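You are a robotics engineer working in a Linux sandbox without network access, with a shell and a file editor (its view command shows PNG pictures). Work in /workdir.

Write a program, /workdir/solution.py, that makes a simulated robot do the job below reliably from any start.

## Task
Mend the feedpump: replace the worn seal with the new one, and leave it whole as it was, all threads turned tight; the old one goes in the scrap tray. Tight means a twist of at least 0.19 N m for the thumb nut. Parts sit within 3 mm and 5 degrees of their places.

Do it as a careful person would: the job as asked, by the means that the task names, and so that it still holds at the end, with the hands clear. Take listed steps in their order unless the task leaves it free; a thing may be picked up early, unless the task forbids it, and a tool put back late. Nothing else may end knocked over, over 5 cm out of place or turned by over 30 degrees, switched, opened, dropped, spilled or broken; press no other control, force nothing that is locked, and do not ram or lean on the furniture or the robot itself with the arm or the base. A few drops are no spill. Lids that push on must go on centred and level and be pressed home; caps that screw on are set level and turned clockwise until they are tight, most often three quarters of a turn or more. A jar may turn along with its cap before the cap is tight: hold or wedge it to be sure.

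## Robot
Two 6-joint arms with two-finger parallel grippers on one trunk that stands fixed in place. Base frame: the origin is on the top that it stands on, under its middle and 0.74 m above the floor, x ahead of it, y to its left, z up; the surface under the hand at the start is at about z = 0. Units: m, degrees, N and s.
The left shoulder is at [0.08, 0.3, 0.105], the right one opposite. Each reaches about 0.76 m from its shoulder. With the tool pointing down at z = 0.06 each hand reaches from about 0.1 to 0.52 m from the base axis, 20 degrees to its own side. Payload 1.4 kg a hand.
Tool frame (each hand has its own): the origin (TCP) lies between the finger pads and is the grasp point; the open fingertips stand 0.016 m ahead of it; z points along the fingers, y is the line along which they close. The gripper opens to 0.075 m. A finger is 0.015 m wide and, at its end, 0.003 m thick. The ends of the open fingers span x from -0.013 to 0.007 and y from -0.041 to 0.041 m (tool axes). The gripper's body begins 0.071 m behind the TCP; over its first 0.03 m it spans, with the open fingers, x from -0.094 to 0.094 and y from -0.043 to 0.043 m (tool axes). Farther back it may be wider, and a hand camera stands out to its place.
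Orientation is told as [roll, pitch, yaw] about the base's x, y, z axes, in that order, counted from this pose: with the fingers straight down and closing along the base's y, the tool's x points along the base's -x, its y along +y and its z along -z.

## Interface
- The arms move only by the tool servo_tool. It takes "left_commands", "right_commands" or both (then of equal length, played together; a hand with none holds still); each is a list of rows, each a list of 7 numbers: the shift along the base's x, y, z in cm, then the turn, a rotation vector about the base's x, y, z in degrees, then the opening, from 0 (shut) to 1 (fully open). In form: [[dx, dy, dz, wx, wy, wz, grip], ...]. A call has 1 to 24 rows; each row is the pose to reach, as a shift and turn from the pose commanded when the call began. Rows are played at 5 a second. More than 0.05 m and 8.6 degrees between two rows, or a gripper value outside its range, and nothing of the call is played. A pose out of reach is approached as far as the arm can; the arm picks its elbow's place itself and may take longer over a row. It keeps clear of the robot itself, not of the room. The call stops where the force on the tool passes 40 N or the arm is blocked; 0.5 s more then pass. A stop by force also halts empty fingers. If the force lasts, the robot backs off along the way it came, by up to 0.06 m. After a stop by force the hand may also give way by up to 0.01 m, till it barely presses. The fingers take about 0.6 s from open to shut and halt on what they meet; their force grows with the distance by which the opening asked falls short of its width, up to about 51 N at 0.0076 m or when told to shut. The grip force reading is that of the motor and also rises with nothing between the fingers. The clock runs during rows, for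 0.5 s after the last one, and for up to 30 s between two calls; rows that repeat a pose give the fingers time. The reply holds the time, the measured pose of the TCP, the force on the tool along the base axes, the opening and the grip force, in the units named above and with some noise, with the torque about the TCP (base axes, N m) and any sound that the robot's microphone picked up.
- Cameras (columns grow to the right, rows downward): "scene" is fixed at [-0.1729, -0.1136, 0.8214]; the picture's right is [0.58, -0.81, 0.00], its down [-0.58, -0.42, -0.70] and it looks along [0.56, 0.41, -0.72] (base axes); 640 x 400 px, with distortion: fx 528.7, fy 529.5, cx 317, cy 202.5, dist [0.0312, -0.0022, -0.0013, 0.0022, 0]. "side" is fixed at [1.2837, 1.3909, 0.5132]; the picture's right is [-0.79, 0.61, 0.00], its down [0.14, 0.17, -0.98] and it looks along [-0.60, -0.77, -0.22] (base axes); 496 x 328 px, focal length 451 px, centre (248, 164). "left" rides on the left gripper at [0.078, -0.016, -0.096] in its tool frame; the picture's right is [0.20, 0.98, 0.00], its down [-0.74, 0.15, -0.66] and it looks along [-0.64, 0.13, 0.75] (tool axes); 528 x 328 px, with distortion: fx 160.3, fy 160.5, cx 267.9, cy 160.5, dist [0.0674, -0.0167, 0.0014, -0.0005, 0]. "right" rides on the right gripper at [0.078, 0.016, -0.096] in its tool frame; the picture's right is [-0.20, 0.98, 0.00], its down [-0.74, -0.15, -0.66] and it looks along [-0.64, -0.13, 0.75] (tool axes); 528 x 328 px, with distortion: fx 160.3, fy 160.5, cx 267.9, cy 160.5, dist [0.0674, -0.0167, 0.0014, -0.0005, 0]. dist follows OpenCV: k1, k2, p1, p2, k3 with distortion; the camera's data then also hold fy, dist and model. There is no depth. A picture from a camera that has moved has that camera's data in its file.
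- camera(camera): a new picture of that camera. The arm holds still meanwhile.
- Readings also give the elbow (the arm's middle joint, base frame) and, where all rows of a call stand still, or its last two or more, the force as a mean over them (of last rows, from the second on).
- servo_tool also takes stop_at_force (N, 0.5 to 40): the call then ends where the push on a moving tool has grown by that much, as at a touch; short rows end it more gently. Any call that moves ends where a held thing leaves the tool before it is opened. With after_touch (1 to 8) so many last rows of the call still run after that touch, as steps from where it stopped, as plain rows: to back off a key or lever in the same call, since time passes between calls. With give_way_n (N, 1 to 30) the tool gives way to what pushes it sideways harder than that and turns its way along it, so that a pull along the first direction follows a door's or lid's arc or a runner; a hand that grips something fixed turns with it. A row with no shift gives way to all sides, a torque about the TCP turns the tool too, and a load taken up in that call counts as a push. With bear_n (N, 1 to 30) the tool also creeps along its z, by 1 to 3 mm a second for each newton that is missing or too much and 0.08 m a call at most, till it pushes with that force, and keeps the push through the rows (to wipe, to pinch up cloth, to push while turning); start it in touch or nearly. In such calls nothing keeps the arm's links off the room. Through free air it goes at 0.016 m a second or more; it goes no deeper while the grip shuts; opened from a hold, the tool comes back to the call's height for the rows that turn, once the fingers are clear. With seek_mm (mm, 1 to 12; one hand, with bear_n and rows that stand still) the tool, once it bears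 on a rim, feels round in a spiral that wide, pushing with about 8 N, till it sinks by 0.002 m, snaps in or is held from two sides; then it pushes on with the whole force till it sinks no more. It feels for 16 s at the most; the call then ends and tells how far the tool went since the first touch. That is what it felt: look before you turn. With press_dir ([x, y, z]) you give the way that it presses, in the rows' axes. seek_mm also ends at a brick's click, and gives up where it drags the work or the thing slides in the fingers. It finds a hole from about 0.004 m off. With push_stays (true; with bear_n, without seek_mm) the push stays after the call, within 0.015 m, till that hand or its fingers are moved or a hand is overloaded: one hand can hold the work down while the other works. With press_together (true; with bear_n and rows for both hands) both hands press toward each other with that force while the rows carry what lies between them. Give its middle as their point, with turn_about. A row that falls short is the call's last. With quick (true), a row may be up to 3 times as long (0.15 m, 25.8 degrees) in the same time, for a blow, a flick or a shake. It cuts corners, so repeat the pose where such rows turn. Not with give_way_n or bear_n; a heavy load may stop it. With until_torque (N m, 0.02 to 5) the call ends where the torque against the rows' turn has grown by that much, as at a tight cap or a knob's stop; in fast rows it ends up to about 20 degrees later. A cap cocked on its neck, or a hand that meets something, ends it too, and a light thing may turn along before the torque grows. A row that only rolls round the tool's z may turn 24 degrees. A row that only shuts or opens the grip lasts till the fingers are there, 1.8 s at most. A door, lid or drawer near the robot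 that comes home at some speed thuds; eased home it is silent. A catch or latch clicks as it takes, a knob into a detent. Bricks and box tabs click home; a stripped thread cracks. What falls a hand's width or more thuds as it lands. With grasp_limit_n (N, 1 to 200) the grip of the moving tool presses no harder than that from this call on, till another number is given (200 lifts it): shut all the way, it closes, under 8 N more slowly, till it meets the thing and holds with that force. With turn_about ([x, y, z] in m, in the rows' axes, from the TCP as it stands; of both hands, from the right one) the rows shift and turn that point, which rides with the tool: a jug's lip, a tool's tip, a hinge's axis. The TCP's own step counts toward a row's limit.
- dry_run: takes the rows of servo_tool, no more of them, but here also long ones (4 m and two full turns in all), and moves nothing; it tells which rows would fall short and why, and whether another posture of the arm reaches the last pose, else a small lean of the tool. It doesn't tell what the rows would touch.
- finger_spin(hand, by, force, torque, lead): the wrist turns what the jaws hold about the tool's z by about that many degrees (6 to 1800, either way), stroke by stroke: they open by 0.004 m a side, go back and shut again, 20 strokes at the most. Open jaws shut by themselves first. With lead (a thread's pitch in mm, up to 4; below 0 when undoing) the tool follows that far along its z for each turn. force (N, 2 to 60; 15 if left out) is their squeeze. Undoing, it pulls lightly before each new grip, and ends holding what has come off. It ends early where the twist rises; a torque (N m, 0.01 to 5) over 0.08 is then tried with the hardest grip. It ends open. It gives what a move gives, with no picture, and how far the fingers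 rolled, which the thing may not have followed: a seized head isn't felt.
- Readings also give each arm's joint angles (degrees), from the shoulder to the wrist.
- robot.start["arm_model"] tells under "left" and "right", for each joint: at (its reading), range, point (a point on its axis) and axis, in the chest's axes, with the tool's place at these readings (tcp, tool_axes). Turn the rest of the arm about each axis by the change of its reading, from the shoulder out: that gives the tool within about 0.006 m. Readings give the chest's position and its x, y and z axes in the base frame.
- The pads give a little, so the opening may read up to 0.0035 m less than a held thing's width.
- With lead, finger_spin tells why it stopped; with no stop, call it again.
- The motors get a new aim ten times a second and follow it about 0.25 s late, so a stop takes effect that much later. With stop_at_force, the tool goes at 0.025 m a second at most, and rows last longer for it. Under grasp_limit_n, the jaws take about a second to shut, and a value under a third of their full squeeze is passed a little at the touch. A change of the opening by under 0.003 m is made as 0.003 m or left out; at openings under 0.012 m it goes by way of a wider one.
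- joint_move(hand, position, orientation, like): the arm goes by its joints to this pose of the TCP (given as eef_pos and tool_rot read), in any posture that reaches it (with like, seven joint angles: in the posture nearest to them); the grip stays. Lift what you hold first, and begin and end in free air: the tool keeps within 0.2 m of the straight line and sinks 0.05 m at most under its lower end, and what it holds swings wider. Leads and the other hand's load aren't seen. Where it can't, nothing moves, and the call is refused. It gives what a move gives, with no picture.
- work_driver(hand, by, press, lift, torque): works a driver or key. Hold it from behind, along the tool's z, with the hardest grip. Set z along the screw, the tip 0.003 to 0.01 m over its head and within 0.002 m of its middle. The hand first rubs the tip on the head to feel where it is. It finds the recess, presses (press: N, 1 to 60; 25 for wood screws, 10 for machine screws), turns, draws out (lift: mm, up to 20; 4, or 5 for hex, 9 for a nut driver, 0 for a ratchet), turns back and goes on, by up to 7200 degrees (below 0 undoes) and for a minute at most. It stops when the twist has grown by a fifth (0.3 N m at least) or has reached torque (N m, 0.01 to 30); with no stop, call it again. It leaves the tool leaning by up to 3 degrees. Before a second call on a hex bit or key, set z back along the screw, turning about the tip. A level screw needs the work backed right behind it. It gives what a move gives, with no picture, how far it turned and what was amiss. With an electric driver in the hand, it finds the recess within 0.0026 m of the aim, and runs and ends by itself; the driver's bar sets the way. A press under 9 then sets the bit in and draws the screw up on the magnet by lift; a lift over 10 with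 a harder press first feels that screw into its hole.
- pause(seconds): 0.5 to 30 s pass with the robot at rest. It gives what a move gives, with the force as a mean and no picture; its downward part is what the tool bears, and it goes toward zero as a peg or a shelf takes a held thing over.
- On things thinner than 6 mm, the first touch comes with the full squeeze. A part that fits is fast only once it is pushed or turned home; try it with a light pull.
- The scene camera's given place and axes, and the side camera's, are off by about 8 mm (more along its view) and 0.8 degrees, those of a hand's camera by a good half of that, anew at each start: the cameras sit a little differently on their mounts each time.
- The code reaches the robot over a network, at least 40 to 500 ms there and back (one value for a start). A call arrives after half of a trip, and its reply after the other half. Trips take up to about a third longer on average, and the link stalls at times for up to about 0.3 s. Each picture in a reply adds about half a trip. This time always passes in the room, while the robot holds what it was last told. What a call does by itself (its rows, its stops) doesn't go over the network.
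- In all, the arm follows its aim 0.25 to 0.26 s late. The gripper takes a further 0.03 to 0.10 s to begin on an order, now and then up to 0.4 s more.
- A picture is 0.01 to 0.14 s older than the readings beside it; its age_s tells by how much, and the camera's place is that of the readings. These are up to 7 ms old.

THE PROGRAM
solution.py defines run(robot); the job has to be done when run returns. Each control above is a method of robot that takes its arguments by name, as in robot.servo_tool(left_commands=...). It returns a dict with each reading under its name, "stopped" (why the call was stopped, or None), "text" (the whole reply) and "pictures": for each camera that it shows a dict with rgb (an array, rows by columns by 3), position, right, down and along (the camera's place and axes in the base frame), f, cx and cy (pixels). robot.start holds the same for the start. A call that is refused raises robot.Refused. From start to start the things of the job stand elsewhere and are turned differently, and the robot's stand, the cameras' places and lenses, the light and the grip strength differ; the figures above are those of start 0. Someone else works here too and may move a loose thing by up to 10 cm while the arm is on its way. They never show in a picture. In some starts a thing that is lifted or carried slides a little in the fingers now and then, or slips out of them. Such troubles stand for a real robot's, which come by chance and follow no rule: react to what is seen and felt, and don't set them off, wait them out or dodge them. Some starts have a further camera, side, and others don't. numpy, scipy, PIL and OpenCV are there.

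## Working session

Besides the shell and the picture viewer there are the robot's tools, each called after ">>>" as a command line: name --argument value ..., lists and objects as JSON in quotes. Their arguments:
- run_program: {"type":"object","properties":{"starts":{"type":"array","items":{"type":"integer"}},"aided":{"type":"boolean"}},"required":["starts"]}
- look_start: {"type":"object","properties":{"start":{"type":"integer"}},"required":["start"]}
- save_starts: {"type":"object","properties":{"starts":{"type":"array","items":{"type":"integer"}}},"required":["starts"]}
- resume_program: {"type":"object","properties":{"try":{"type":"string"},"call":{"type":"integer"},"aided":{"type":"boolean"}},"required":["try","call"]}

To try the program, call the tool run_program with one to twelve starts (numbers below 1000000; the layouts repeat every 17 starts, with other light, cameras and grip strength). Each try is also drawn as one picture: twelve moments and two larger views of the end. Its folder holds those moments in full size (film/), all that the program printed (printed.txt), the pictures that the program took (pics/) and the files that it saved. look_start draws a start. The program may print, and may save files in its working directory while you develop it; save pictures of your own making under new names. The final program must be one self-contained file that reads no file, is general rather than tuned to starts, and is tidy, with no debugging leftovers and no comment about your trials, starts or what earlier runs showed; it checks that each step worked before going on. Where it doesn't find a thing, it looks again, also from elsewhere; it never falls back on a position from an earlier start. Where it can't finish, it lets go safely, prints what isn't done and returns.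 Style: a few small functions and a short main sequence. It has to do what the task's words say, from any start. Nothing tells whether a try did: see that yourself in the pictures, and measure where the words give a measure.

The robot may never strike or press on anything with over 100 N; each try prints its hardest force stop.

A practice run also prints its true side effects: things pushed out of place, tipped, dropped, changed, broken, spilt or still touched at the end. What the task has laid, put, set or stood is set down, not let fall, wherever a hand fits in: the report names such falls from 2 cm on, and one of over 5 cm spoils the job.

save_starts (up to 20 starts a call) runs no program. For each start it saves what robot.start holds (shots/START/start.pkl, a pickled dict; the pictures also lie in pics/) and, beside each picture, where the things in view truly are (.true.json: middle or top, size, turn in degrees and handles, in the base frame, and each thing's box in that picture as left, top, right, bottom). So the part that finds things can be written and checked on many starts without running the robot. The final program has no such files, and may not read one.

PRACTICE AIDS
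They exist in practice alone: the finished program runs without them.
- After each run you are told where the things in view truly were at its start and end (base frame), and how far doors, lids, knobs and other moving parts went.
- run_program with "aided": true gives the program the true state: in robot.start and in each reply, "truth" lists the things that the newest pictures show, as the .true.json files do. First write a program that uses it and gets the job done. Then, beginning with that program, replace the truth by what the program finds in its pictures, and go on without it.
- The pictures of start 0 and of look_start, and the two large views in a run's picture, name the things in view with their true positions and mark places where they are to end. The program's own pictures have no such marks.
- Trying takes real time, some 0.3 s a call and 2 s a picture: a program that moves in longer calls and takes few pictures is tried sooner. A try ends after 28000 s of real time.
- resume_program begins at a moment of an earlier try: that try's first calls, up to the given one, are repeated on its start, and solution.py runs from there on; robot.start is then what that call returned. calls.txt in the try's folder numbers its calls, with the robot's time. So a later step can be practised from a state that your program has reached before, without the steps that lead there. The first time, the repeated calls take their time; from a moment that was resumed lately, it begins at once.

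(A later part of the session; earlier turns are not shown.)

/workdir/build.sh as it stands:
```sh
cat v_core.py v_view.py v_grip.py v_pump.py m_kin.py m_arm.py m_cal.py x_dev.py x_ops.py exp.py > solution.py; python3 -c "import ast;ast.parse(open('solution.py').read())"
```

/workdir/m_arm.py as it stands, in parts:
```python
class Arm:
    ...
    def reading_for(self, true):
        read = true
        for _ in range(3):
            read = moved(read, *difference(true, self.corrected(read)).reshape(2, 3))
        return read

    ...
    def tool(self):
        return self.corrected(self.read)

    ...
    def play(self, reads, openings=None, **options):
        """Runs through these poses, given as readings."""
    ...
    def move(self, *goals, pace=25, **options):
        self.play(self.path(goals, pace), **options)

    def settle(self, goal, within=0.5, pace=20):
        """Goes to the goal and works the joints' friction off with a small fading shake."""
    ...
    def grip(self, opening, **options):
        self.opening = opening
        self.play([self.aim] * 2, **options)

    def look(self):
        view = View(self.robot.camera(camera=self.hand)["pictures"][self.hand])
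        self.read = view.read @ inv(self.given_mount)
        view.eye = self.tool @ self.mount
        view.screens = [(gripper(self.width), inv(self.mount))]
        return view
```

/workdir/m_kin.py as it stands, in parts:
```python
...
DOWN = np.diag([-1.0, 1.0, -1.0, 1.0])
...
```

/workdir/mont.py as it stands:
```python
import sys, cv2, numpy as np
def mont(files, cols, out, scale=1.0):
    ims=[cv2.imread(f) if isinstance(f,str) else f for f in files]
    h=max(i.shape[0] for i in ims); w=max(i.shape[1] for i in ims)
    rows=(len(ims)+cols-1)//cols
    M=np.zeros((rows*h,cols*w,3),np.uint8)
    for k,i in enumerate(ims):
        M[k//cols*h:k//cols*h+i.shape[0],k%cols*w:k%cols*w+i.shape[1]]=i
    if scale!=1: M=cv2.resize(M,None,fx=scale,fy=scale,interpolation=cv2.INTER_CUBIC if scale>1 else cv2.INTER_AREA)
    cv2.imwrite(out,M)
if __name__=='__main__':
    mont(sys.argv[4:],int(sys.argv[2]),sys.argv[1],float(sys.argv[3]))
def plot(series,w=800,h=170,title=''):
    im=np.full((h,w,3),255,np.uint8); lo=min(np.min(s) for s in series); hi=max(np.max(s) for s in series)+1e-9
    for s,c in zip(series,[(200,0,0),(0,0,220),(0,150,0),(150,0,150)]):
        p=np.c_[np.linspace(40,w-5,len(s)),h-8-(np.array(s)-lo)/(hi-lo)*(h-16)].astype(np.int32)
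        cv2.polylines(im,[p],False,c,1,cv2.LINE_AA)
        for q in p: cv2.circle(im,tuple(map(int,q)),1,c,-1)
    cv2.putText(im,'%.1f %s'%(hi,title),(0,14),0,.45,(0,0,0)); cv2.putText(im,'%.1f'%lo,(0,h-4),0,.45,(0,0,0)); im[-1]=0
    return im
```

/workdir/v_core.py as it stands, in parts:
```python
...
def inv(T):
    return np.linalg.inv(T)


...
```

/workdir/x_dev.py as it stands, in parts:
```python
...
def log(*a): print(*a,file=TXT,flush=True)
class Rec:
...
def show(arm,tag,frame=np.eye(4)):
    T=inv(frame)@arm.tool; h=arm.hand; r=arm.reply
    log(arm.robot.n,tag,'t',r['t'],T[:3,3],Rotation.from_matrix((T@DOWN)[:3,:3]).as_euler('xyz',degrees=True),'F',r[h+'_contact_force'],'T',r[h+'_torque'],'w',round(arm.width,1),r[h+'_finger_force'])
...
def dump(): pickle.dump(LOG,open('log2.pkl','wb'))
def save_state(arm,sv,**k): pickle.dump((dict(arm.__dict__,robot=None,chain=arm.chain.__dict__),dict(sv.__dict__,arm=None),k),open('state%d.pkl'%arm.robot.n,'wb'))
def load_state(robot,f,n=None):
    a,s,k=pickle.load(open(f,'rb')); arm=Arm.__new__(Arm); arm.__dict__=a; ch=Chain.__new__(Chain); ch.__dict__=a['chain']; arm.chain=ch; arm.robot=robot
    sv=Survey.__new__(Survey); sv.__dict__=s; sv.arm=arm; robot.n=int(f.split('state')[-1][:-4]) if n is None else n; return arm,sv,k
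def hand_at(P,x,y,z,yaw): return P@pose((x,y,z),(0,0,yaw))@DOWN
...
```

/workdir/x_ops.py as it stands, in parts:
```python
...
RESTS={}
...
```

```bash
cd /workdir && cut -c1-200 runs/013_start1/log.txt | grep -v "support ring" | grep -v "sight q" | grep -v "align err"; ls runs/013_start1/*.pkl
```

```text
253   in hand new seal q=0.72 shift in tool [-0.93  0.08 -0.  ] turn [-0. -0.  0.]
   truth [('new seal', [0.321, 0.202, 0.105], -47.0, 0)]
255 (0, 0) [-0.53  0.12 98.75] -> [-0.17  0.18 89.46] [ 0.  -0.2 -0.4] IN
258 (1, 0) [ 1.09 -0.53 98.94] -> [ 0.4   0.83 90.26] [-0.5 -0.4  0.5] IN
263 (-1, 0) [-0.15 -0.35 99.03] -> [-1.29  0.75 90.34] [-1.   0.2 -0.3] IN
267 (0, 1) [-0.3   0.53 98.56] -> [-0.45  0.75 89.17] [-2.  -0.1  0.1] IN
271 (0, -1) [ 0.09 -1.24 99.64] -> [-0.56  0.43 89.74] [-0.3 -0.2 -0.6] IN
274 (2, 0) [ 2.34  0.15 98.75] -> [ 0.03  0.69 90.38] [ 0.4 -0.4  0.8] IN
277 (-2, 0) [-1.62  0.57 99.35] -> [-1.42  0.42 89.64] [ 0.1 -0.4 -0.3] IN
281 (0, 2) [ 0.49  2.09 99.06] -> [-0.04  1.24 89.76] [-0.6 -0.2  0.6] IN
284 (0, -2) [-0.28 -2.27 98.71] -> [-1.19  0.18 90.56] [ 3.2 -1.3  1.2] IN
289 (3, 0) [ 2.98  0.02 99.64] -> [ 2.68  0.5  95.25] [ 0.4 -0.2  3.2] STUCK
294 (-3, 0) [-2.38  0.03 98.24] -> [-3.89  0.85 95.68] [0.7 0.9 2.1] STUCK
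298 (0, 3) [-0.14  2.62 99.37] -> [ 0.25  1.29 89.36] [0.8 0.4 0.5] IN
303 (0, -3) [-0.22 -2.89 98.63] -> [ 0.18 -2.93 95.24] [ 2.7 -1.1  3.9] STUCK
307 seat (0, 0) [-0.25  0.2  89.24] [ 0.3  0.  -0.9]
308 seated [-0.64  0.87 69.75] [3.  0.4 4.6]
   truth [('new seal', [0.321, 0.202, 0.075], -48.0, 0)]
315   locate collar q=0.84 [-0.77 -1.02  0.    0.   -0.    0.  ]
317   locate collar q=0.74 [ 0.01 -0.25  0.    0.    0.   -0.  ]
318 touch t 706.1 [113.99 -87.35  16.07] [  -0.37    0.55 -179.86] F [0.0, -0.6, 8.4] T [0.39, -0.04, 0.01] w 36.7 0.0
   dz -0.9305897438395014
321 shut t 713.5 [112.7  -88.19  17.29] [   0.24    0.17 -179.77] F [-0.4, -0.8, -0.1] T [-0.01, -0.02, 0.0] w 20.6 55.6
323   in hand  q=0.73 shift in tool [-0.84 -0.15 -0.  ] turn [-0. -0. -0.]
   truth []
329   in hand seal collar q=0.72 shift in tool [-0.16 -0.31  0.  ] turn [-0. -0. -0.]
   truth [('seal collar', [0.321, 0.202, 0.103], -135.0, 0)]
332   in hand seal collar q=0.71 shift in tool [ 0.08 -0.08 -0.  ] turn [-0. -0.  0.]
   truth [('seal collar', [0.32, 0.202, 0.103], -135.0, 0)]
336   in hand seal collar q=0.73 shift in tool [-0.18  0.11  0.  ] turn [-0. -0.  0.]
   truth [('seal collar', [0.321, 0.201, 0.103], -135.0, 0)]
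339   in hand seal collar q=0.74 shift in tool [ 0.2 -0.2  0. ] turn [-0. -0. -0.]
   truth [('seal collar', [0.321, 0.202, 0.104], -135.0, 0)]
340 seat (0, 0) [-0.68  0.47 89.52] [0.9 0.8 0.2]
341 seated [-0.92  0.71 80.06] [ 0.4 -0.5  3.6]
   truth [('seal collar', [0.321, 0.202, 0.085], -135.0, 0)]
348   locate pump head q=0.65 [ 4.09  2.91 -0.    0.    0.   -0.18]
352   locate pump head q=0.75 [-0.21  0.93  0.   -0.    0.    0.88]
354 shut t 783.3 [  62.56 -119.6    18.05] [   0.14  -19.99 -179.45] F [-1.0, 2.0, 0.1] T [-0.07, -0.05, 0.03] w 39.9 55.8
356   in hand  q=0.76 shift in tool [-0.29  0.2   0.  ] turn [ 0.22 -0.25  0.17]
   truth [('pump head', [0.208, 0.264, 0.031], -135.0, 2)]
363   in hand pump head q=0.86 shift in tool [ 0.16 -0.07 -0.  ] turn [0.16 0.15 0.02]
   truth [('pump head', [0.32, 0.2, 0.146], -135.0, 0)]
366   in hand pump head q=0.82 shift in tool [ 0.25 -0.04 -0.  ] turn [0.04 0.22 0.  ]
   truth [('pump head', [0.321, 0.201, 0.146], -136.0, 0)]
368   in hand pump head q=0.83 shift in tool [-1.32  0.1  -0.  ] turn [ 0.   -1.26  0.03]
   truth [('pump head', [0.321, 0.203, 0.147], -135.0, 1)]
370   in hand pump head q=0.86 shift in tool [ 0.94 -0.1  -0.  ] turn [0.05 0.84 0.01]
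   truth [('pump head', [0.321, 0.201, 0.146], -135.0, 1)]
372 (0, 0) [ -0.47   0.09 126.15] -> [  0.31   0.05 118.36] [ 0.5 -0.5 -4.8] IN
377 (1, 0) [  1.04  -0.21 127.15] -> [  1.39   0.35 116.69] [-0.1  0.2 -4.7] IN
380 (-1, 0) [ -1.18   0.14 125.96] -> [ -0.31   0.19 117.19] [-0.5 -1.6 -4.9] IN
384 (0, 1) [  0.4    0.81 126.24] -> [  0.14   0.24 118.93] [ 1.4  0.8 -3.2] IN
388 (0, -1) [ -0.35  -1.25 126.32] -> [  0.61  -0.04 118.51] [ 0.6  0.1 -4.5] IN
391 (2, 0) [  1.67  -0.56 126.31] -> [  1.03   0.31 116.97] [ 0.5 -1.  -4.7] IN
396 (-2, 0) [ -2.35   0.7  126.72] -> [ -2.83   0.91 126.7 ] [-1.8  0.4  0.2] STUCK
400 (0, 2) [ -0.04   1.98 125.85] -> [  0.48   1.11 116.96] [ 1.6 -0.8 -4.7] IN
404 (0, -2) [ -0.12  -2.31 126.91] -> [ -0.8   -1.38 126.32] [ 0.  -0.4  0.6] STUCK
407 seat (0, 0) [  0.24   0.12 116.27] [ 0.3 -0.8 -4.4]
408 seated [ 0.04  1.32 62.8 ] [ 0.8 -1.1 -0.3]
   truth [('pump head', [0.322, 0.202, 0.082], -135.0, 0)]
416   locate clamp bar q=0.91 [-0.93  1.61 -0.   -0.   -0.    0.48]
419   locate clamp bar q=0.88 [ 0.11 -0.65 -0.   -0.    0.   -0.01]
422 shut t 944.4 [ -66.62 -111.65   18.53] [   0.13  -14.7  -179.47] F [0.4, -0.3, -0.1] T [0.02, 0.02, 0.0] w 24.8 56.2
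424   in hand  q=0.85 shift in tool [-1.04  0.23  0.  ] turn [-0.06 -0.16  0.02]
   truth [('clamp bar', [0.297, 0.333, 0.02], -135.0, 0)]
430   in hand clamp bar q=0.83 shift in tool [0.04 0.05 0.  ] turn [0.06 0.17 0.04]
   truth [('clamp bar', [0.322, 0.203, 0.131], -135.0, 0)]
433   in hand clamp bar q=0.84 shift in tool [0.04 0.04 0.  ] turn [ 0.02  0.1  -0.03]
   truth [('clamp bar', [0.322, 0.201, 0.131], -135.0, 1)]
437   in hand clamp bar q=0.83 shift in tool [ 0.01 -0.02  0.  ] turn [ 0.01  0.01 -0.02]
   truth [('clamp bar', [0.322, 0.202, 0.131], -135.0, 1)]
439   in hand clamp bar q=0.84 shift in tool [ 0.   -0.04  0.  ] turn [-0.02  0.02  0.05]
   truth [('clamp bar', [0.322, 0.202, 0.13], -135.0, 1)]
440 seat (0, 0) [  0.75  -0.29 115.87] [ 0.2 -0.3 -0.5]
441 seated [  0.32  -0.33 102.8 ] [2.2 0.6 4.2]
   truth [('clamp bar', [0.321, 0.201, 0.107], -135.0, 0)]
448   locate thumb nut q=0.51 [ 1.13  0.57  0.    0.   -0.   -0.  ]
450   locate thumb nut q=0.54 [ 0.21 -0.3   0.   -0.   -0.   -0.  ]
451 touch t 1003.3 [-136.41  -18.37   16.65] [ 0.44 -0.48 89.87] F [1.0, 0.7, 4.4] T [-0.01, -0.04, -0.02] w 38.8 0.0
   dz -0.3498322110750749
454 shut t 1010.6 [-136.4  -18.8   16.9] [ 0.12 -0.1  89.87] F [0.8, -1.1, 0.5] T [-0.02, -0.02, 0.01] w 24.5 56.0
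456   in hand  q=0.66 shift in tool [ 1.57  0.11 -0.  ] turn [-0. -0. -0.]
   truth [('thumb nut', [0.444, 0.272, 0.007], 85.0, 0), ('thumb nut', [0.404, 0.312, 0.018], 85.0, 1)]
461   in hand thumb nut q=0.61 shift in tool [ 0.09 -0.15 -0.  ] turn [-0. -0. -0.]
   truth [('thumb nut', [0.444, 0.272, 0.007], 85.0, 0), ('thumb nut', [0.302, 0.182, 0.134], 85.0, 0)]
464   in hand thumb nut q=0.68 shift in tool [ 0.  -0.1 -0. ] turn [-0. -0. -0.]
   truth [('thumb nut', [0.444, 0.272, 0.007], 85.0, 0), ('thumb nut', [0.302, 0.182, 0.133], 85.0, 0)]
468   in hand thumb nut q=0.69 shift in tool [-0.04  0.07  0.  ] turn [-0. -0. -0.]
   truth [('thumb nut', [0.444, 0.272, 0.007], 85.0, 0), ('thumb nut', [0.302, 0.182, 0.134], 85.0, 0)]
471   in hand thumb nut q=0.60 shift in tool [ 0.04  0.03 -0.  ] turn [-0. -0. -0.]
   truth [('thumb nut', [0.444, 0.272, 0.007], 85.0, 0), ('thumb nut', [0.302, 0.181, 0.133], 85.0, 0)]
473 (0, 0) [ 28.35  -0.44 126.71] -> [ 27.7   -0.36 117.33] [-0.1  1.7 -0.4] IN
477 (1, 0) [ 29.1   -0.35 126.21] -> [ 27.6   -0.36 117.25] [ 1.3  1.2 -1. ] IN
482 (-1, 0) [ 28.12  -0.1  126.02] -> [ 27.27  -0.48 117.11] [-1.8  0.6 -0.7] IN
487 (0, 1) [ 28.36   1.8  126.44] -> [ 28.32   2.1  125.97] [ 0.5 -0.5  6.1] STUCK
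492 (0, -1) [ 28.57  -1.61 127.3 ] -> [ 26.93  -0.23 117.56] [-0.9 -1.3  0.6] IN
496 (2, 0) [ 29.89   0.11 126.63] -> [ 29.46  -0.08 125.95] [0.2 0.2 5.5] STUCK
501 (-2, 0) [ 26.19  -1.19 125.9 ] -> [ 26.77  -0.49 117.39] [-0.2 -1.2 -1.1] IN
506 (0, 2) [ 27.76   1.66 126.84] -> [ 27.61   0.13 117.45] [ 0.6 -1.2  0.8] IN
510 (0, -2) [ 27.42  -2.21 126.2 ] -> [ 27.46  -0.5  117.34] [-0.2  0.5 -1.9] IN
513 (3, 0) [ 30.65  -0.04 127.01] -> [ 30.42   0.1  125.86] [ 0.4 -0.4  4.7] STUCK
518 (-3, 0) [ 24.39  -0.57 126.55] -> [ 24.86  -0.04 125.91] [ 0.6 -0.2  5.3] STUCK
521 (0, 3) [ 28.16   3.07 126.57] -> [ 27.88   3.42 126.12] [ 0.1 -0.8  5.4] STUCK
525 (0, -3) [ 27.74  -3.58 126.81] -> [ 27.68  -2.9  125.68] [-1.3 -0.2  4.2] STUCK
528 seat (0, 0) [ 27.88  -0.14 117.55] [-0.1  0.6 -0.8]
529 seated [ 28.17  -0.06 117.37] [-0.2  1.3  2.1]
runs/013_start1/log2.pkl
runs/013_start1/state339.pkl
runs/013_start1/state370.pkl
runs/013_start1/state439.pkl
runs/013_start1/state471.pkl
runs/013_start1/state529.pkl
```

```bash
cd /workdir
cat > exp.py <<'E'
def run(robot):
    robot=Rec(robot)
    try: main(robot)
    finally: dump()
def nut(robot,arm):
    arm.look(); log('     ',[(t['centre'],t['yaw'],t['tilt']) for t in robot.truth if t['name']=='thumb nut' and t['centre'][2]>0.1],[(t['centre'],t['yaw']) for t in robot.truth if t['name']=='wash block'])
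def main(robot):
    arm,sv,ex=load_state(robot,'/workdir/runs/013_start1/state529.pkl'); RESTS.update(ex['rests']); G=ex['G']
    robot.ctx=lambda:(arm.tool,sv.pump,arm.mount,arm.width)
    arm.grip(38); H=lambda a,z=131: hand_at(sv.pump,28,0,z,a)
    arm.move(H(150),H(220)); arm.settle(H(220)); A=np.linspace(220,10,10)
    for k in range(9):
        R=[arm.reading_for(H(a,131-(220-a)/360)) for a in A]
        arm.play([R[0]]*2+R[1:],[38]+[22]*10,quick=True,until_torque=0.25); show(arm,'turn %d'%k,sv.pump)
        arm.play([R[-1]]*2+R[-2::-1],[22]+[38]*10,quick=True); show(arm,'back',sv.pump)
        if k in(0,1,2,5,8): nut(robot,arm)
    save_state(arm,sv,rests=RESTS,G=G)
    for k in range(5):
        arm.grip(18)
        for a in np.arange(210,5,-10):
            arm.play([arm.reading_for(H(a))]); tz=arm.reply['left_torque'][2]
            log(robot.n,'a',a,'got %.1f'%(np.degrees(np.arctan2(*(inv(sv.pump)@arm.tool@DOWN)[1::-1,0]))%360),'T',arm.reply['left_torque'],'F',arm.force)
            if abs(tz)>0.12: break
        if abs(tz)>0.12: break
        arm.grip(38); arm.move(H(115),H(220)); nut(robot,arm)
    nut(robot,arm); save_state(arm,sv,rests=RESTS,G=G)
    for a in np.arange(a-2,a-40,-2):
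        arm.play([arm.reading_for(H(a))]); tz=arm.reply['left_torque'][2]
        log(robot.n,'a',a,'got %.1f'%(np.degrees(np.arctan2(*(inv(sv.pump)@arm.tool@DOWN)[1::-1,0]))%360),'T',arm.reply['left_torque'],'F',arm.force); nut(robot,arm)
        if abs(tz)>1.0: break
E
sh build.sh
```

```text
(no output)
```

>>> resume_program --try "013_start1" --call 529 --aided true

```text
start 1: the program ran to its end; ended at 1325 s after 102 calls; force stops 0; side effects: pmp nut is still touched; picture: runs/014_start1/film.png
truly, at the start (base frame, m): wash block middle [0.322, 0.202, 0.054], turned -135.0 degrees; new seal middle [0.398, 0.379, 0.005], turned -47.0 degrees; pump head middle [0.322, 0.202, 0.082], turned -135.0 degrees; clamp bar middle [0.322, 0.202, 0.107], turned -135.0 degrees; thumb nut middle [0.342, 0.221, 0.117], turned -135.0 degrees; thumb nut middle [0.302, 0.182, 0.117], turned -135.0 degrees; pmp scrap top [0.18, 0.06, 0.004], turned -135.0 degrees; scrap tray middle [0.18, 0.06, 0.013], turned -135.0 degrees; leaflet middle [0.526, -0.042, 0.133], turned -144.0 degrees
truly, at the end (base frame, m): wash block middle [0.321, 0.202, 0.054], turned -135.0 degrees; pump head middle [0.322, 0.202, 0.082], turned -135.0 degrees; clamp bar middle [0.321, 0.201, 0.106], turned -135.0 degrees; thumb nut middle [0.444, 0.272, 0.007], turned 85.0 degrees; thumb nut middle [0.302, 0.182, 0.117], turned 49.0 degrees; worn seal middle [0.183, 0.059, 0.009], turned -134.0 degrees; pmp scrap top [0.18, 0.06, 0.004], turned -135.0 degrees; scrap tray middle [0.18, 0.06, 0.013], turned -135.0 degrees; leaflet middle [0.526, -0.042, 0.133], turned -144.0 degrees
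```

```bash
cd /workdir && cut -c1-200 runs/014_start1/log.txt | awk '/ a [0-9]/{n++; if(n%4 && $0 !~ /0\.[1-9][0-9]?\] F/) next} {print}'; ls runs/014_start1/*.pkl
```

```text
535 turn 0 t 1214.2 [ 28.2    0.26 130.8 ] [-0.62 -0.38 10.97] F [1.9, -2.5, 0.9] T [-0.15, -0.3, 0.09] w 24.8 32.0
536 back t 1217.3 [ 27.9    1.16 131.56] [   0.48    0.08 -140.12] F [3.4, -1.5, 0.8] T [0.03, 0.07, -0.04] w 37.8 0.0
      [([0.302, 0.182, 0.123], -121.0, 0)] [([0.321, 0.202, 0.054], -135.0)]
538 turn 1 t 1220.8 [ 26.99   0.17 130.99] [-0.83 -0.19 11.17] F [2.0, -2.7, 2.8] T [-0.03, -0.05, 0.07] w 24.8 32.4
539 back t 1224.1 [ 28.33  -0.39 130.94] [   0.5    -0.13 -140.32] F [0.3, 0.0, 0.3] T [-0.03, 0.02, -0.01] w 37.8 0.1
      [([0.302, 0.182, 0.122], 32.0, 0)] [([0.321, 0.202, 0.054], -135.0)]
541 turn 2 t 1227.5 [ 27.33   0.24 131.08] [-0.81 -0.39 11.37] F [2.2, -1.4, 2.6] T [-0.13, -0.21, 0.06] w 24.5 31.6
542 back t 1230.9 [ 27.6    2.15 132.17] [   0.08    0.06 -140.12] F [3.0, -2.3, 2.0] T [0.07, 0.03, -0.02] w 37.4 0.1
      [([0.302, 0.182, 0.122], -174.0, 0)] [([0.321, 0.202, 0.054], -135.0)]
544 turn 3 t 1234.4 [ 26.55  -0.27 131.57] [-0.92 -0.3  11.37] F [0.8, -0.6, 2.4] T [-0.05, -0.28, 0.05] w 24.5 27.3
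545 back t 1237.5 [ 28.25   1.25 132.27] [   0.29   -0.13 -140.22] F [2.6, -0.5, 1.3] T [-0.01, -0.03, -0.07] w 37.4 0.0
546 turn 4 t 1240.6 [ 27.21   0.1  132.02] [-0.53 -0.17 10.97] F [3.2, -1.7, 2.8] T [0.15, 0.06, 0.0] w 24.5 26.7
547 back t 1243.6 [ 27.68   0.38 131.56] [   0.2    -0.24 -140.41] F [1.5, 1.0, -0.1] T [0.0, 0.01, 0.0] w 37.4 0.1
548 turn 5 t 1246.7 [ 27.56   0.31 131.5 ] [-0.61 -0.47 10.97] F [1.4, -2.3, 2.7] T [0.11, -0.02, 0.07] w 24.5 27.3
549 back t 1249.7 [ 28.53   0.96 131.45] [   0.28    0.07 -140.22] F [0.9, 0.4, 0.4] T [-0.05, -0.03, -0.08] w 38.5 0.1
      [([0.302, 0.182, 0.12], -78.0, 0)] [([0.321, 0.202, 0.054], -135.0)]
551 turn 6 t 1253.0 [ 27.26   0.31 131.39] [-0.82 -0.29 11.37] F [0.2, -1.0, 3.1] T [-0.04, -0.27, 0.1] w 24.5 31.2
552 back t 1256.0 [ 27.59   1.86 131.57] [   0.39   -0.03 -140.42] F [3.6, -1.6, 0.5] T [0.05, 0.05, -0.06] w 38.5 0.1
553 turn 7 t 1259.2 [ 26.99   0.02 131.2 ] [-0.72 -0.28 11.07] F [3.2, -1.5, 2.0] T [0.17, 0.1, 0.07] w 24.5 31.7
554 back t 1262.3 [ 28.11   0.82 132.26] [   0.2    -0.14 -140.21] F [2.9, -0.5, 1.5] T [-0.05, -0.01, -0.03] w 38.5 0.1
555 turn 8 t 1265.5 [ 27.34   0.1  132.09] [-0.72 -0.28 11.17] F [2.2, -3.4, 3.2] T [0.06, 0.03, 0.07] w 24.5 31.9
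556 back t 1268.5 [ 28.02   1.3  131.36] [   0.19    0.05 -140.42] F [3.6, -0.6, 1.6] T [0.03, 0.07, -0.02] w 38.5 0.1
      [([0.302, 0.182, 0.118], 13.0, 0)] [([0.321, 0.202, 0.054], -135.0)]
562 a 180 got 181.3 T [0.34, 0.2, 0.1] F [-3.4 -0.3  0.5]
564 a 160 got 161.3 T [0.12, 0.1, 0.1] F [-0.5 -0.6  0.5]
566 a 140 got 141.2 T [-0.17, -0.12, 0.07] F [-4.5  2.8  0.3]
569 a 110 got 111.2 T [-0.13, 0.13, 0.1] F [-2.9  0.4 -0.1]
570 a 100 got 100.9 T [-0.16, -0.15, 0.06] F [-3.7  1.9  0.1]
574 a 60 got 61.2 T [0.16, -0.37, 0.06] F [ 1.5 -1.1  1.5]
578 a 20 got 21.1 T [0.0, 0.01, 0.09] F [-0.7  0.7 -0.9]
      [([0.302, 0.182, 0.118], 163.0, 0)] [([0.321, 0.202, 0.054], -135.0)]
587 a 190 got 191.0 T [0.24, 0.17, 0.02] F [ 1.6 -1.  -0.2]
591 a 150 got 151.8 T [0.3, 0.24, 0.09] F [-2.   0.6  0.4]
592 a 140 got 141.9 T [-0.03, -0.18, 0.17] F [-4.9  2.4 -0.7]
      [([0.302, 0.182, 0.117], 83.0, 0)] [([0.321, 0.202, 0.054], -135.0)]
594 a 138 got 140.0 T [0.26, 0.09, 0.11] F [ 1.1 -1.2  0.7]
      [([0.302, 0.182, 0.117], 82.0, 0)] [([0.321, 0.202, 0.054], -135.0)]
596 a 136 got 138.4 T [0.27, -0.15, 0.16] F [-3.1  0.6  0.1]
      [([0.302, 0.182, 0.117], 80.0, 0)] [([0.321, 0.202, 0.054], -135.0)]
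598 a 134 got 136.2 T [0.26, 0.02, 0.22] F [-3.4 -0.9  0.6]
      [([0.302, 0.182, 0.117], 78.0, 0)] [([0.321, 0.202, 0.054], -135.0)]
600 a 132 got 134.3 T [0.16, 0.13, 0.2] F [ 0.6 -0.6  0.4]
      [([0.302, 0.182, 0.117], 76.0, 0)] [([0.321, 0.202, 0.054], -135.0)]
602 a 130 got 132.5 T [0.37, 0.12, 0.18] F [-0.3 -0.4 -0.3]
      [([0.302, 0.182, 0.117], 74.0, 0)] [([0.321, 0.202, 0.054], -135.0)]
604 a 128 got 130.7 T [0.31, -0.14, 0.15] F [-2.8  0.2 -0.6]
      [([0.302, 0.182, 0.117], 73.0, 0)] [([0.321, 0.202, 0.054], -135.0)]
606 a 126 got 128.9 T [0.41, 0.08, 0.2] F [-0.5 -1.1 -0.2]
      [([0.302, 0.182, 0.117], 71.0, 0)] [([0.321, 0.202, 0.054], -135.0)]
608 a 124 got 126.9 T [0.12, 0.13, 0.25] F [ 2.3 -0.3  0.8]
      [([0.302, 0.182, 0.117], 69.0, 0)] [([0.321, 0.202, 0.054], -135.0)]
610 a 122 got 125.0 T [0.08, 0.12, 0.29] F [-1.3  0.8 -0.1]
      [([0.302, 0.182, 0.117], 67.0, 0)] [([0.321, 0.202, 0.054], -135.0)]
612 a 120 got 123.2 T [0.3, -0.09, 0.3] F [-3.  -0.1  0.7]
      [([0.302, 0.182, 0.117], 65.0, 0)] [([0.321, 0.202, 0.054], -135.0)]
614 a 118 got 121.0 T [0.02, 0.2, 0.33] F [-1.9  1.8  0.3]
      [([0.302, 0.182, 0.117], 63.0, 0)] [([0.321, 0.202, 0.054], -135.0)]
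616 a 116 got 119.2 T [0.28, -0.09, 0.31] F [ 0.1 -0.6 -0.1]
      [([0.302, 0.182, 0.117], 61.0, 0)] [([0.321, 0.202, 0.054], -135.0)]
618 a 114 got 117.2 T [-0.05, 0.13, 0.33] F [-0.7  1.8 -0.3]
      [([0.302, 0.182, 0.117], 59.0, 0)] [([0.321, 0.202, 0.054], -135.0)]
620 a 112 got 115.5 T [-0.11, 0.23, 0.42] F [-1.1  2.   0.6]
      [([0.302, 0.182, 0.117], 58.0, 0)] [([0.321, 0.202, 0.054], -135.0)]
622 a 110 got 113.7 T [0.05, 0.14, 0.34] F [-0.8 -0.8  0.2]
      [([0.302, 0.182, 0.117], 56.0, 0)] [([0.321, 0.202, 0.054], -135.0)]
624 a 108 got 111.8 T [-0.1, 0.13, 0.38] F [-1.1  0.3 -0.5]
      [([0.302, 0.182, 0.117], 54.0, 0)] [([0.321, 0.202, 0.054], -135.0)]
626 a 106 got 109.7 T [-0.07, 0.11, 0.43] F [ 1.6 -0.4  2.1]
      [([0.302, 0.182, 0.117], 52.0, 0)] [([0.321, 0.202, 0.054], -135.0)]
628 a 104 got 108.1 T [0.17, -0.07, 0.49] F [-0.4 -0.5  0. ]
      [([0.302, 0.182, 0.117], 51.0, 0)] [([0.321, 0.202, 0.054], -135.0)]
630 a 102 got 106.3 T [0.04, 0.09, 0.47] F [-2.5  2.3 -0.3]
      [([0.302, 0.182, 0.117], 49.0, 0)] [([0.321, 0.202, 0.054], -135.0)]
runs/014_start1/log2.pkl
runs/014_start1/state557.pkl
runs/014_start1/state593.pkl
```

```bash
cd /workdir
cat > exp.py <<'E'
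def run(robot):
    robot=Rec(robot)
    try: main(robot)
    finally: dump()
def nut(robot,arm):
    arm.look(); log('     ',[(t['centre'],t['yaw'],t['tilt']) for t in robot.truth if t['name']=='thumb nut' and t['centre'][2]>0.1],[(t['centre'],t['yaw']) for t in robot.truth if t['name']=='wash block'])
def main(robot):
    arm,sv,ex=load_state(robot,'/workdir/runs/014_start1/state593.pkl'); RESTS.update(ex['rests']); G=ex['G']
    robot.ctx=lambda:(arm.tool,sv.pump,arm.mount,arm.width)
    H=lambda a,z=131: hand_at(sv.pump,28,0,z,a)
    for step,tq,quick in [(23,0.2,True),(23,0.12,True),(16,0.2,True),(8,0.2,False),(8,0.3,False),(4,0.3,False),(4,0.3,False)]:
        arm.move(H(180),H(220)); show(arm,'undone',sv.pump)
        R=[arm.reading_for(H(a)) for a in np.arange(220-step,60,-step)]
        if len(R)>24: arm.play(R[:-24]); R=R[-24:]
        arm.play(R,quick=quick,until_torque=tq); show(arm,'step %d tq %.2f'%(step,tq),sv.pump); nut(robot,arm)
    a=np.degrees(np.arctan2(*(inv(sv.pump)@arm.tool@DOWN)[1::-1,0]))%360; arm.grip(0)
    for a in np.arange(a-8,5,-8):
        arm.play([arm.reading_for(H(a))]*1); 
        log(robot.n,'a',a,'got %.1f'%(np.degrees(np.arctan2(*(inv(sv.pump)@arm.tool@DOWN)[1::-1,0]))%360),'T',arm.reply['left_torque'],'F',arm.force); nut(robot,arm)
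E
sh build.sh
```

```text
(no output)
```

>>> resume_program --try "014_start1" --call 593 --aided true

```text
start 1: the program ran to its end; ended at 1379 s after 50 calls; force stops 0; side effects: pmp nut is still touched; picture: runs/015_start1/film.png
truly, at the start (base frame, m): wash block middle [0.322, 0.202, 0.054], turned -135.0 degrees; new seal middle [0.398, 0.379, 0.005], turned -47.0 degrees; pump head middle [0.322, 0.202, 0.082], turned -135.0 degrees; clamp bar middle [0.322, 0.202, 0.107], turned -135.0 degrees; thumb nut middle [0.342, 0.221, 0.117], turned -135.0 degrees; thumb nut middle [0.302, 0.182, 0.117], turned -135.0 degrees; pmp scrap top [0.18, 0.06, 0.004], turned -135.0 degrees; scrap tray middle [0.18, 0.06, 0.013], turned -135.0 degrees; leaflet middle [0.526, -0.042, 0.133], turned -144.0 degrees
truly, at the end (base frame, m): wash block middle [0.321, 0.202, 0.054], turned -135.0 degrees; pump head middle [0.322, 0.202, 0.082], turned -135.0 degrees; clamp bar middle [0.321, 0.201, 0.106], turned -135.0 degrees; thumb nut middle [0.444, 0.272, 0.007], turned 85.0 degrees; thumb nut middle [0.302, 0.182, 0.117], turned 33.0 degrees; worn seal middle [0.183, 0.059, 0.009], turned -134.0 degrees; pmp scrap top [0.18, 0.06, 0.004], turned -135.0 degrees; scrap tray middle [0.18, 0.06, 0.013], turned -135.0 degrees; leaflet middle [0.526, -0.042, 0.133], turned -144.0 degrees
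```

```bash
cd /workdir && cut -c1-260 runs/015_start1/log.txt
```

```text
594 undone t 1308.8 [ 28.88  -0.7  131.52] [   0.69    0.07 -141.03] F [1.1, -0.5, 2.0] T [0.06, -0.3, -0.05] w 24.1 54.4
   # 595 servo_tool stopped in row 6 (left hand): the torque grew by the amount asked; the commanded pose is now the measured one ['stopped in row 6 (left hand): the torque grew by the amount asked; the commanded pose is now the measured one']
595 step 23 tq 0.20 t 1310.6 [ 27.93  -1.05 132.15] [ -0.47  -0.05 121.9 ] F [1.6, -0.5, -0.6] T [0.0, 0.16, -0.23] w 24.1 54.7
      [([0.302, 0.182, 0.117], 62.0, 0)] [([0.321, 0.202, 0.054], -135.0)]
597 undone t 1314.2 [ 29.35  -0.62 131.65] [   0.18   -0.02 -139.42] F [3.7, -1.0, 3.5] T [0.18, 0.22, -0.04] w 24.1 54.7
   # 598 servo_tool stopped in row 5 (left hand): the torque grew by the amount asked; the commanded pose is now the measured one ['stopped in row 5 (left hand): the torque grew by the amount asked; the commanded pose is now the measured one']
598 step 23 tq 0.12 t 1316.3 [ 28.08  -1.02 132.31] [ -0.55   0.05 137.7 ] F [2.2, 0.0, 2.6] T [-0.24, 0.08, -0.13] w 24.1 54.7
      [([0.302, 0.182, 0.117], 78.0, 0)] [([0.321, 0.202, 0.054], -135.0)]
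600 undone t 1319.6 [ 28.49  -0.79 132.06] [   0.3    -0.32 -139.81] F [3.1, -1.2, 4.4] T [0.13, 0.38, -0.06] w 24.1 54.0
   # 601 servo_tool stopped in row 7 (left hand): the torque grew by the amount asked; the commanded pose is now the measured one ['stopped in row 7 (left hand): the torque grew by the amount asked; the commanded pose is now the measured one']
601 step 16 tq 0.20 t 1321.8 [ 27.98  -1.07 132.43] [ -0.44  -0.49 127.2 ] F [1.8, 0.5, 0.8] T [-0.11, 0.07, -0.1] w 24.1 54.2
      [([0.302, 0.182, 0.117], 67.0, 0)] [([0.321, 0.202, 0.054], -135.0)]
603 undone t 1325.4 [ 28.71  -0.72 132.05] [   0.29   -0.13 -139.72] F [3.4, -1.7, 4.2] T [0.19, 0.16, -0.05] w 24.1 53.9
   # 604 servo_tool stopped in row 12 (left hand): the torque grew by the amount asked; the commanded pose is now the measured one ['stopped in row 12 (left hand): the torque grew by the amount asked; the commanded pose is now the measured one']
604 step 8 tq 0.20 t 1329.7 [ 27.66  -0.83 132.37] [ -0.52  -0.11 131.  ] F [1.2, -1.6, 0.6] T [-0.05, -0.09, -0.12] w 24.1 54.8
      [([0.302, 0.182, 0.117], 71.0, 0)] [([0.321, 0.202, 0.054], -135.0)]
606 undone t 1333.1 [ 29.18  -0.66 131.94] [   0.5    -0.22 -140.32] F [-1.1, -0.1, 0.7] T [0.01, -0.5, -0.05] w 24.1 54.3
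   # 607 servo_tool stopped in row 14 (left hand): the torque grew by the amount asked; the commanded pose is now the measured one ['stopped in row 14 (left hand): the torque grew by the amount asked; the commanded pose is now the measured one']
607 step 8 tq 0.30 t 1337.8 [ 28.31  -1.08 132.59] [ -0.42  -0.54 119.9 ] F [0.9, 0.4, 1.1] T [-0.24, 0.1, -0.06] w 24.1 53.9
      [([0.302, 0.182, 0.117], 60.0, 0)] [([0.321, 0.202, 0.054], -135.0)]
609 undone t 1341.7 [ 28.64  -1.22 132.15] [   0.5    -0.31 -139.82] F [3.5, 0.2, 1.7] T [0.07, -0.02, -0.06] w 24.1 54.6
   # 611 servo_tool stopped in row 13 (left hand): the torque grew by the amount asked; the commanded pose is now the measured one ['stopped in row 13 (left hand): the torque grew by the amount asked; the commanded pose is now the measured one']
611 step 4 tq 0.30 t 1351.3 [ 28.35  -0.84 132.44] [ -0.44  -0.5  115.  ] F [1.0, 0.4, 1.1] T [-0.24, 0.2, -0.03] w 24.1 54.3
      [([0.302, 0.182, 0.117], 55.0, 0)] [([0.321, 0.202, 0.054], -135.0)]
613 undone t 1355.1 [ 28.27  -0.89 131.84] [   0.29   -0.04 -140.12] F [4.8, -1.0, 4.5] T [0.16, 0.35, -0.1] w 24.1 54.4
   # 615 servo_tool stopped in row 13 (left hand): the torque grew by the amount asked; the commanded pose is now the measured one ['stopped in row 13 (left hand): the torque grew by the amount asked; the commanded pose is now the measured one']
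615 step 4 tq 0.30 t 1364.4 [ 28.2   -0.68 132.52] [ -0.55  -0.19 114.3 ] F [1.2, -0.3, 0.0] T [-0.12, -0.06, -0.05] w 24.1 54.4
      [([0.302, 0.182, 0.117], 55.0, 0)] [([0.321, 0.202, 0.054], -135.0)]
618 a 106.26124258427942 got 110.2 T [0.0, -0.08, 0.41] F [-2.1  1.2 -0.3]
      [([0.302, 0.182, 0.117], 51.0, 0)] [([0.321, 0.202, 0.054], -135.0)]
620 a 98.26124258427942 got 103.1 T [-0.18, 0.09, 0.52] F [0.5 0.  3.3]
      [([0.302, 0.182, 0.117], 45.0, 0)] [([0.321, 0.202, 0.054], -135.0)]
622 a 90.26124258427942 got 96.0 T [-0.07, 0.01, 0.72] F [ 2.1 -1.6  3.4]
      [([0.302, 0.182, 0.117], 40.0, 0)] [([0.321, 0.202, 0.054], -135.0)]
624 a 82.26124258427942 got 88.0 T [-0.13, 0.06, 0.69] F [ 1.9 -0.3  4.7]
      [([0.302, 0.182, 0.117], 35.0, 0)] [([0.321, 0.202, 0.054], -135.0)]
626 a 74.26124258427942 got 78.6 T [0.08, -0.13, 0.47] F [ 2.3 -2.6  3.6]
      [([0.302, 0.182, 0.117], 35.0, 0)] [([0.321, 0.202, 0.054], -135.0)]
628 a 66.26124258427942 got 69.5 T [-0.18, 0.11, 0.22] F [ 1.2 -0.6  2.8]
      [([0.302, 0.182, 0.117], 35.0, 0)] [([0.321, 0.202, 0.054], -135.0)]
630 a 58.261242584279415 got 63.0 T [-0.1, 0.09, 0.58] F [ 0.  -0.4  2. ]
      [([0.302, 0.182, 0.117], 35.0, 0)] [([0.321, 0.202, 0.054], -135.0)]
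632 a 50.261242584279415 got 55.8 T [-0.03, -0.09, 0.6] F [ 2.5 -2.2  3.6]
      [([0.302, 0.182, 0.117], 34.0, 0)] [([0.321, 0.202, 0.054], -135.0)]
634 a 42.261242584279415 got 46.4 T [-0.05, 0.4, 0.36] F [ 5.  -2.2  4.1]
      [([0.302, 0.182, 0.117], 34.0, 0)] [([0.321, 0.202, 0.054], -135.0)]
636 a 34.261242584279415 got 37.3 T [-0.05, -0.09, 0.29] F [ 0.2 -2.   2.8]
      [([0.302, 0.182, 0.117], 33.0, 0)] [([0.321, 0.202, 0.054], -135.0)]
638 a 26.261242584279415 got 31.0 T [0.04, -0.03, 0.53] F [ 0.5 -2.4  2.8]
      [([0.302, 0.182, 0.117], 33.0, 0)] [([0.321, 0.202, 0.054], -135.0)]
640 a 18.261242584279415 got 23.6 T [-0.1, -0.12, 0.68] F [-0.4 -0.7  1.9]
      [([0.302, 0.182, 0.117], 33.0, 0)] [([0.321, 0.202, 0.054], -135.0)]
642 a 10.261242584279415 got 14.3 T [-0.12, -0.04, 0.43] F [ 1.7 -0.7  3.1]
      [([0.302, 0.182, 0.117], 33.0, 0)] [([0.321, 0.202, 0.054], -135.0)]
```

```bash
cd /workdir
python3 mont.py tmp/a.png 2 1.2 shots/14/pics/000_scene.png shots/15/pics/000_scene.png shots/10/pics/000_scene.png shots/13/pics/000_scene.png; ls shots/14/pics; cat shots/14/pics/000_scene.true.json | head -c 600
```

```text
000_left.json
000_left.png
000_left.true.json
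000_right.json
000_right.png
000_right.true.json
000_scene.json
000_scene.png
000_scene.true.json
000_side.json
000_side.png
000_side.true.json
{"time_s": 0.0, "things": [{"name": "wash block", "centre": [0.286, 0.166, 0.054], "size": [0.078, 0.04, 0.016], "yaw": -135.0, "tilt": 0, "foot_top_z": [0.046, 0.062], "box": [264, 243, 302, 277]}, {"name": "new seal", "centre": [0.475, 0.177, 0.005], "size": [0.021, 0.021, 0.01], "yaw": 85.0, "tilt": 0, "foot_top_z": [0.0, 0.01], "box": [308, 207, 318, 217]}, {"name": "pump head", "centre": [0.286, 0.166, 0.082], "size": [0.078, 0.062, 0.04], "yaw": -135.0, "tilt": 0, "foot_top_z": [0.062, 0.102], "box": [262, 220, 301, 271]}, {"name": "clamp bar", "centre": [0.286, 0.166, 0.107], "size": [0
```

View /workdir/tmp/a.png

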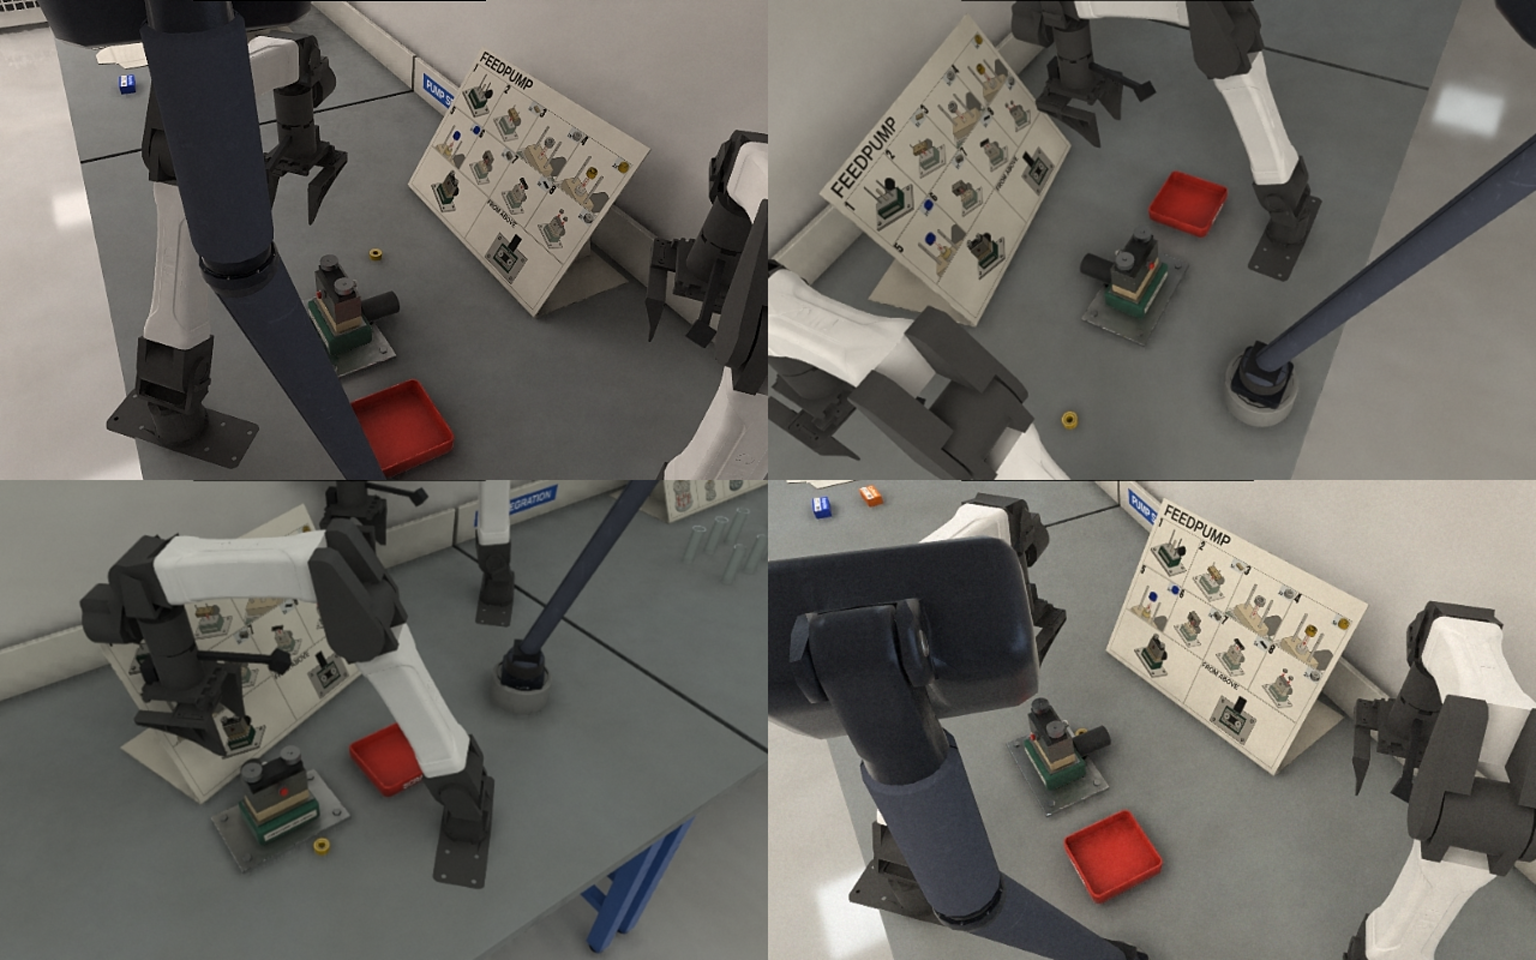

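>>> save_starts --starts '[17,18,19,20,21,22,23,24,25,26,27,28,29,30,31,32,33]'

```text
shots/17: start.pkl, pics/000_scene.true.json, pics/000_right.true.json, pics/000_left.true.json, pics/000_side.true.json
shots/18: start.pkl, pics/000_scene.true.json, pics/000_right.true.json, pics/000_left.true.json, pics/000_side.true.json
shots/19: start.pkl, pics/000_scene.true.json, pics/000_right.true.json, pics/000_left.true.json, pics/000_side.true.json
shots/20: start.pkl, pics/000_scene.true.json, pics/000_right.true.json, pics/000_left.true.json, pics/000_side.true.json
shots/21: start.pkl, pics/000_scene.true.json, pics/000_right.true.json, pics/000_left.true.json, pics/000_side.true.json
shots/22: start.pkl, pics/000_scene.true.json, pics/000_right.true.json, pics/000_left.true.json, pics/000_side.true.json
shots/23: start.pkl, pics/000_scene.true.json, pics/000_right.true.json, pics/000_left.true.json, pics/000_side.true.json
shots/24: start.pkl, pics/000_scene.true.json, pics/000_right.true.json, pics/000_left.true.json, pics/000_side.true.json
shots/25: start.pkl, pics/000_scene.true.json, pics/000_right.true.json, pics/000_left.true.json, pics/000_side.true.json
shots/26: start.pkl, pics/000_scene.true.json, pics/000_right.true.json, pics/000_left.true.json, pics/000_side.true.json
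shots/27: start.pkl, pics/000_scene.true.json, pics/000_right.true.json, pics/000_left.true.json, pics/000_side.true.json
shots/28: start.pkl, pics/000_scene.true.json, pics/000_right.true.json, pics/000_left.true.json, pics/000_side.true.json
shots/29: start.pkl, pics/000_scene.true.json, pics/000_right.true.json, pics/000_left.true.json, pics/000_side.true.json
shots/30: start.pkl, pics/000_scene.true.json, pics/000_right.true.json, pics/000_left.true.json, pics/000_side.true.json
shots/31: start.pkl, pics/000_scene.true.json, pics/000_right.true.json, pics/000_left.true.json, pics/000_side.true.json
shots/32: start.pkl, pics/000_scene.true.json, pics/000_right.true.json, pics/000_left.true.json, pics/000_side.true.json
shots/33: start.pkl, pics/000_scene.true.json, pics/000_right.true.json, pics/000_left.true.json, pics/000_side.true.json
```

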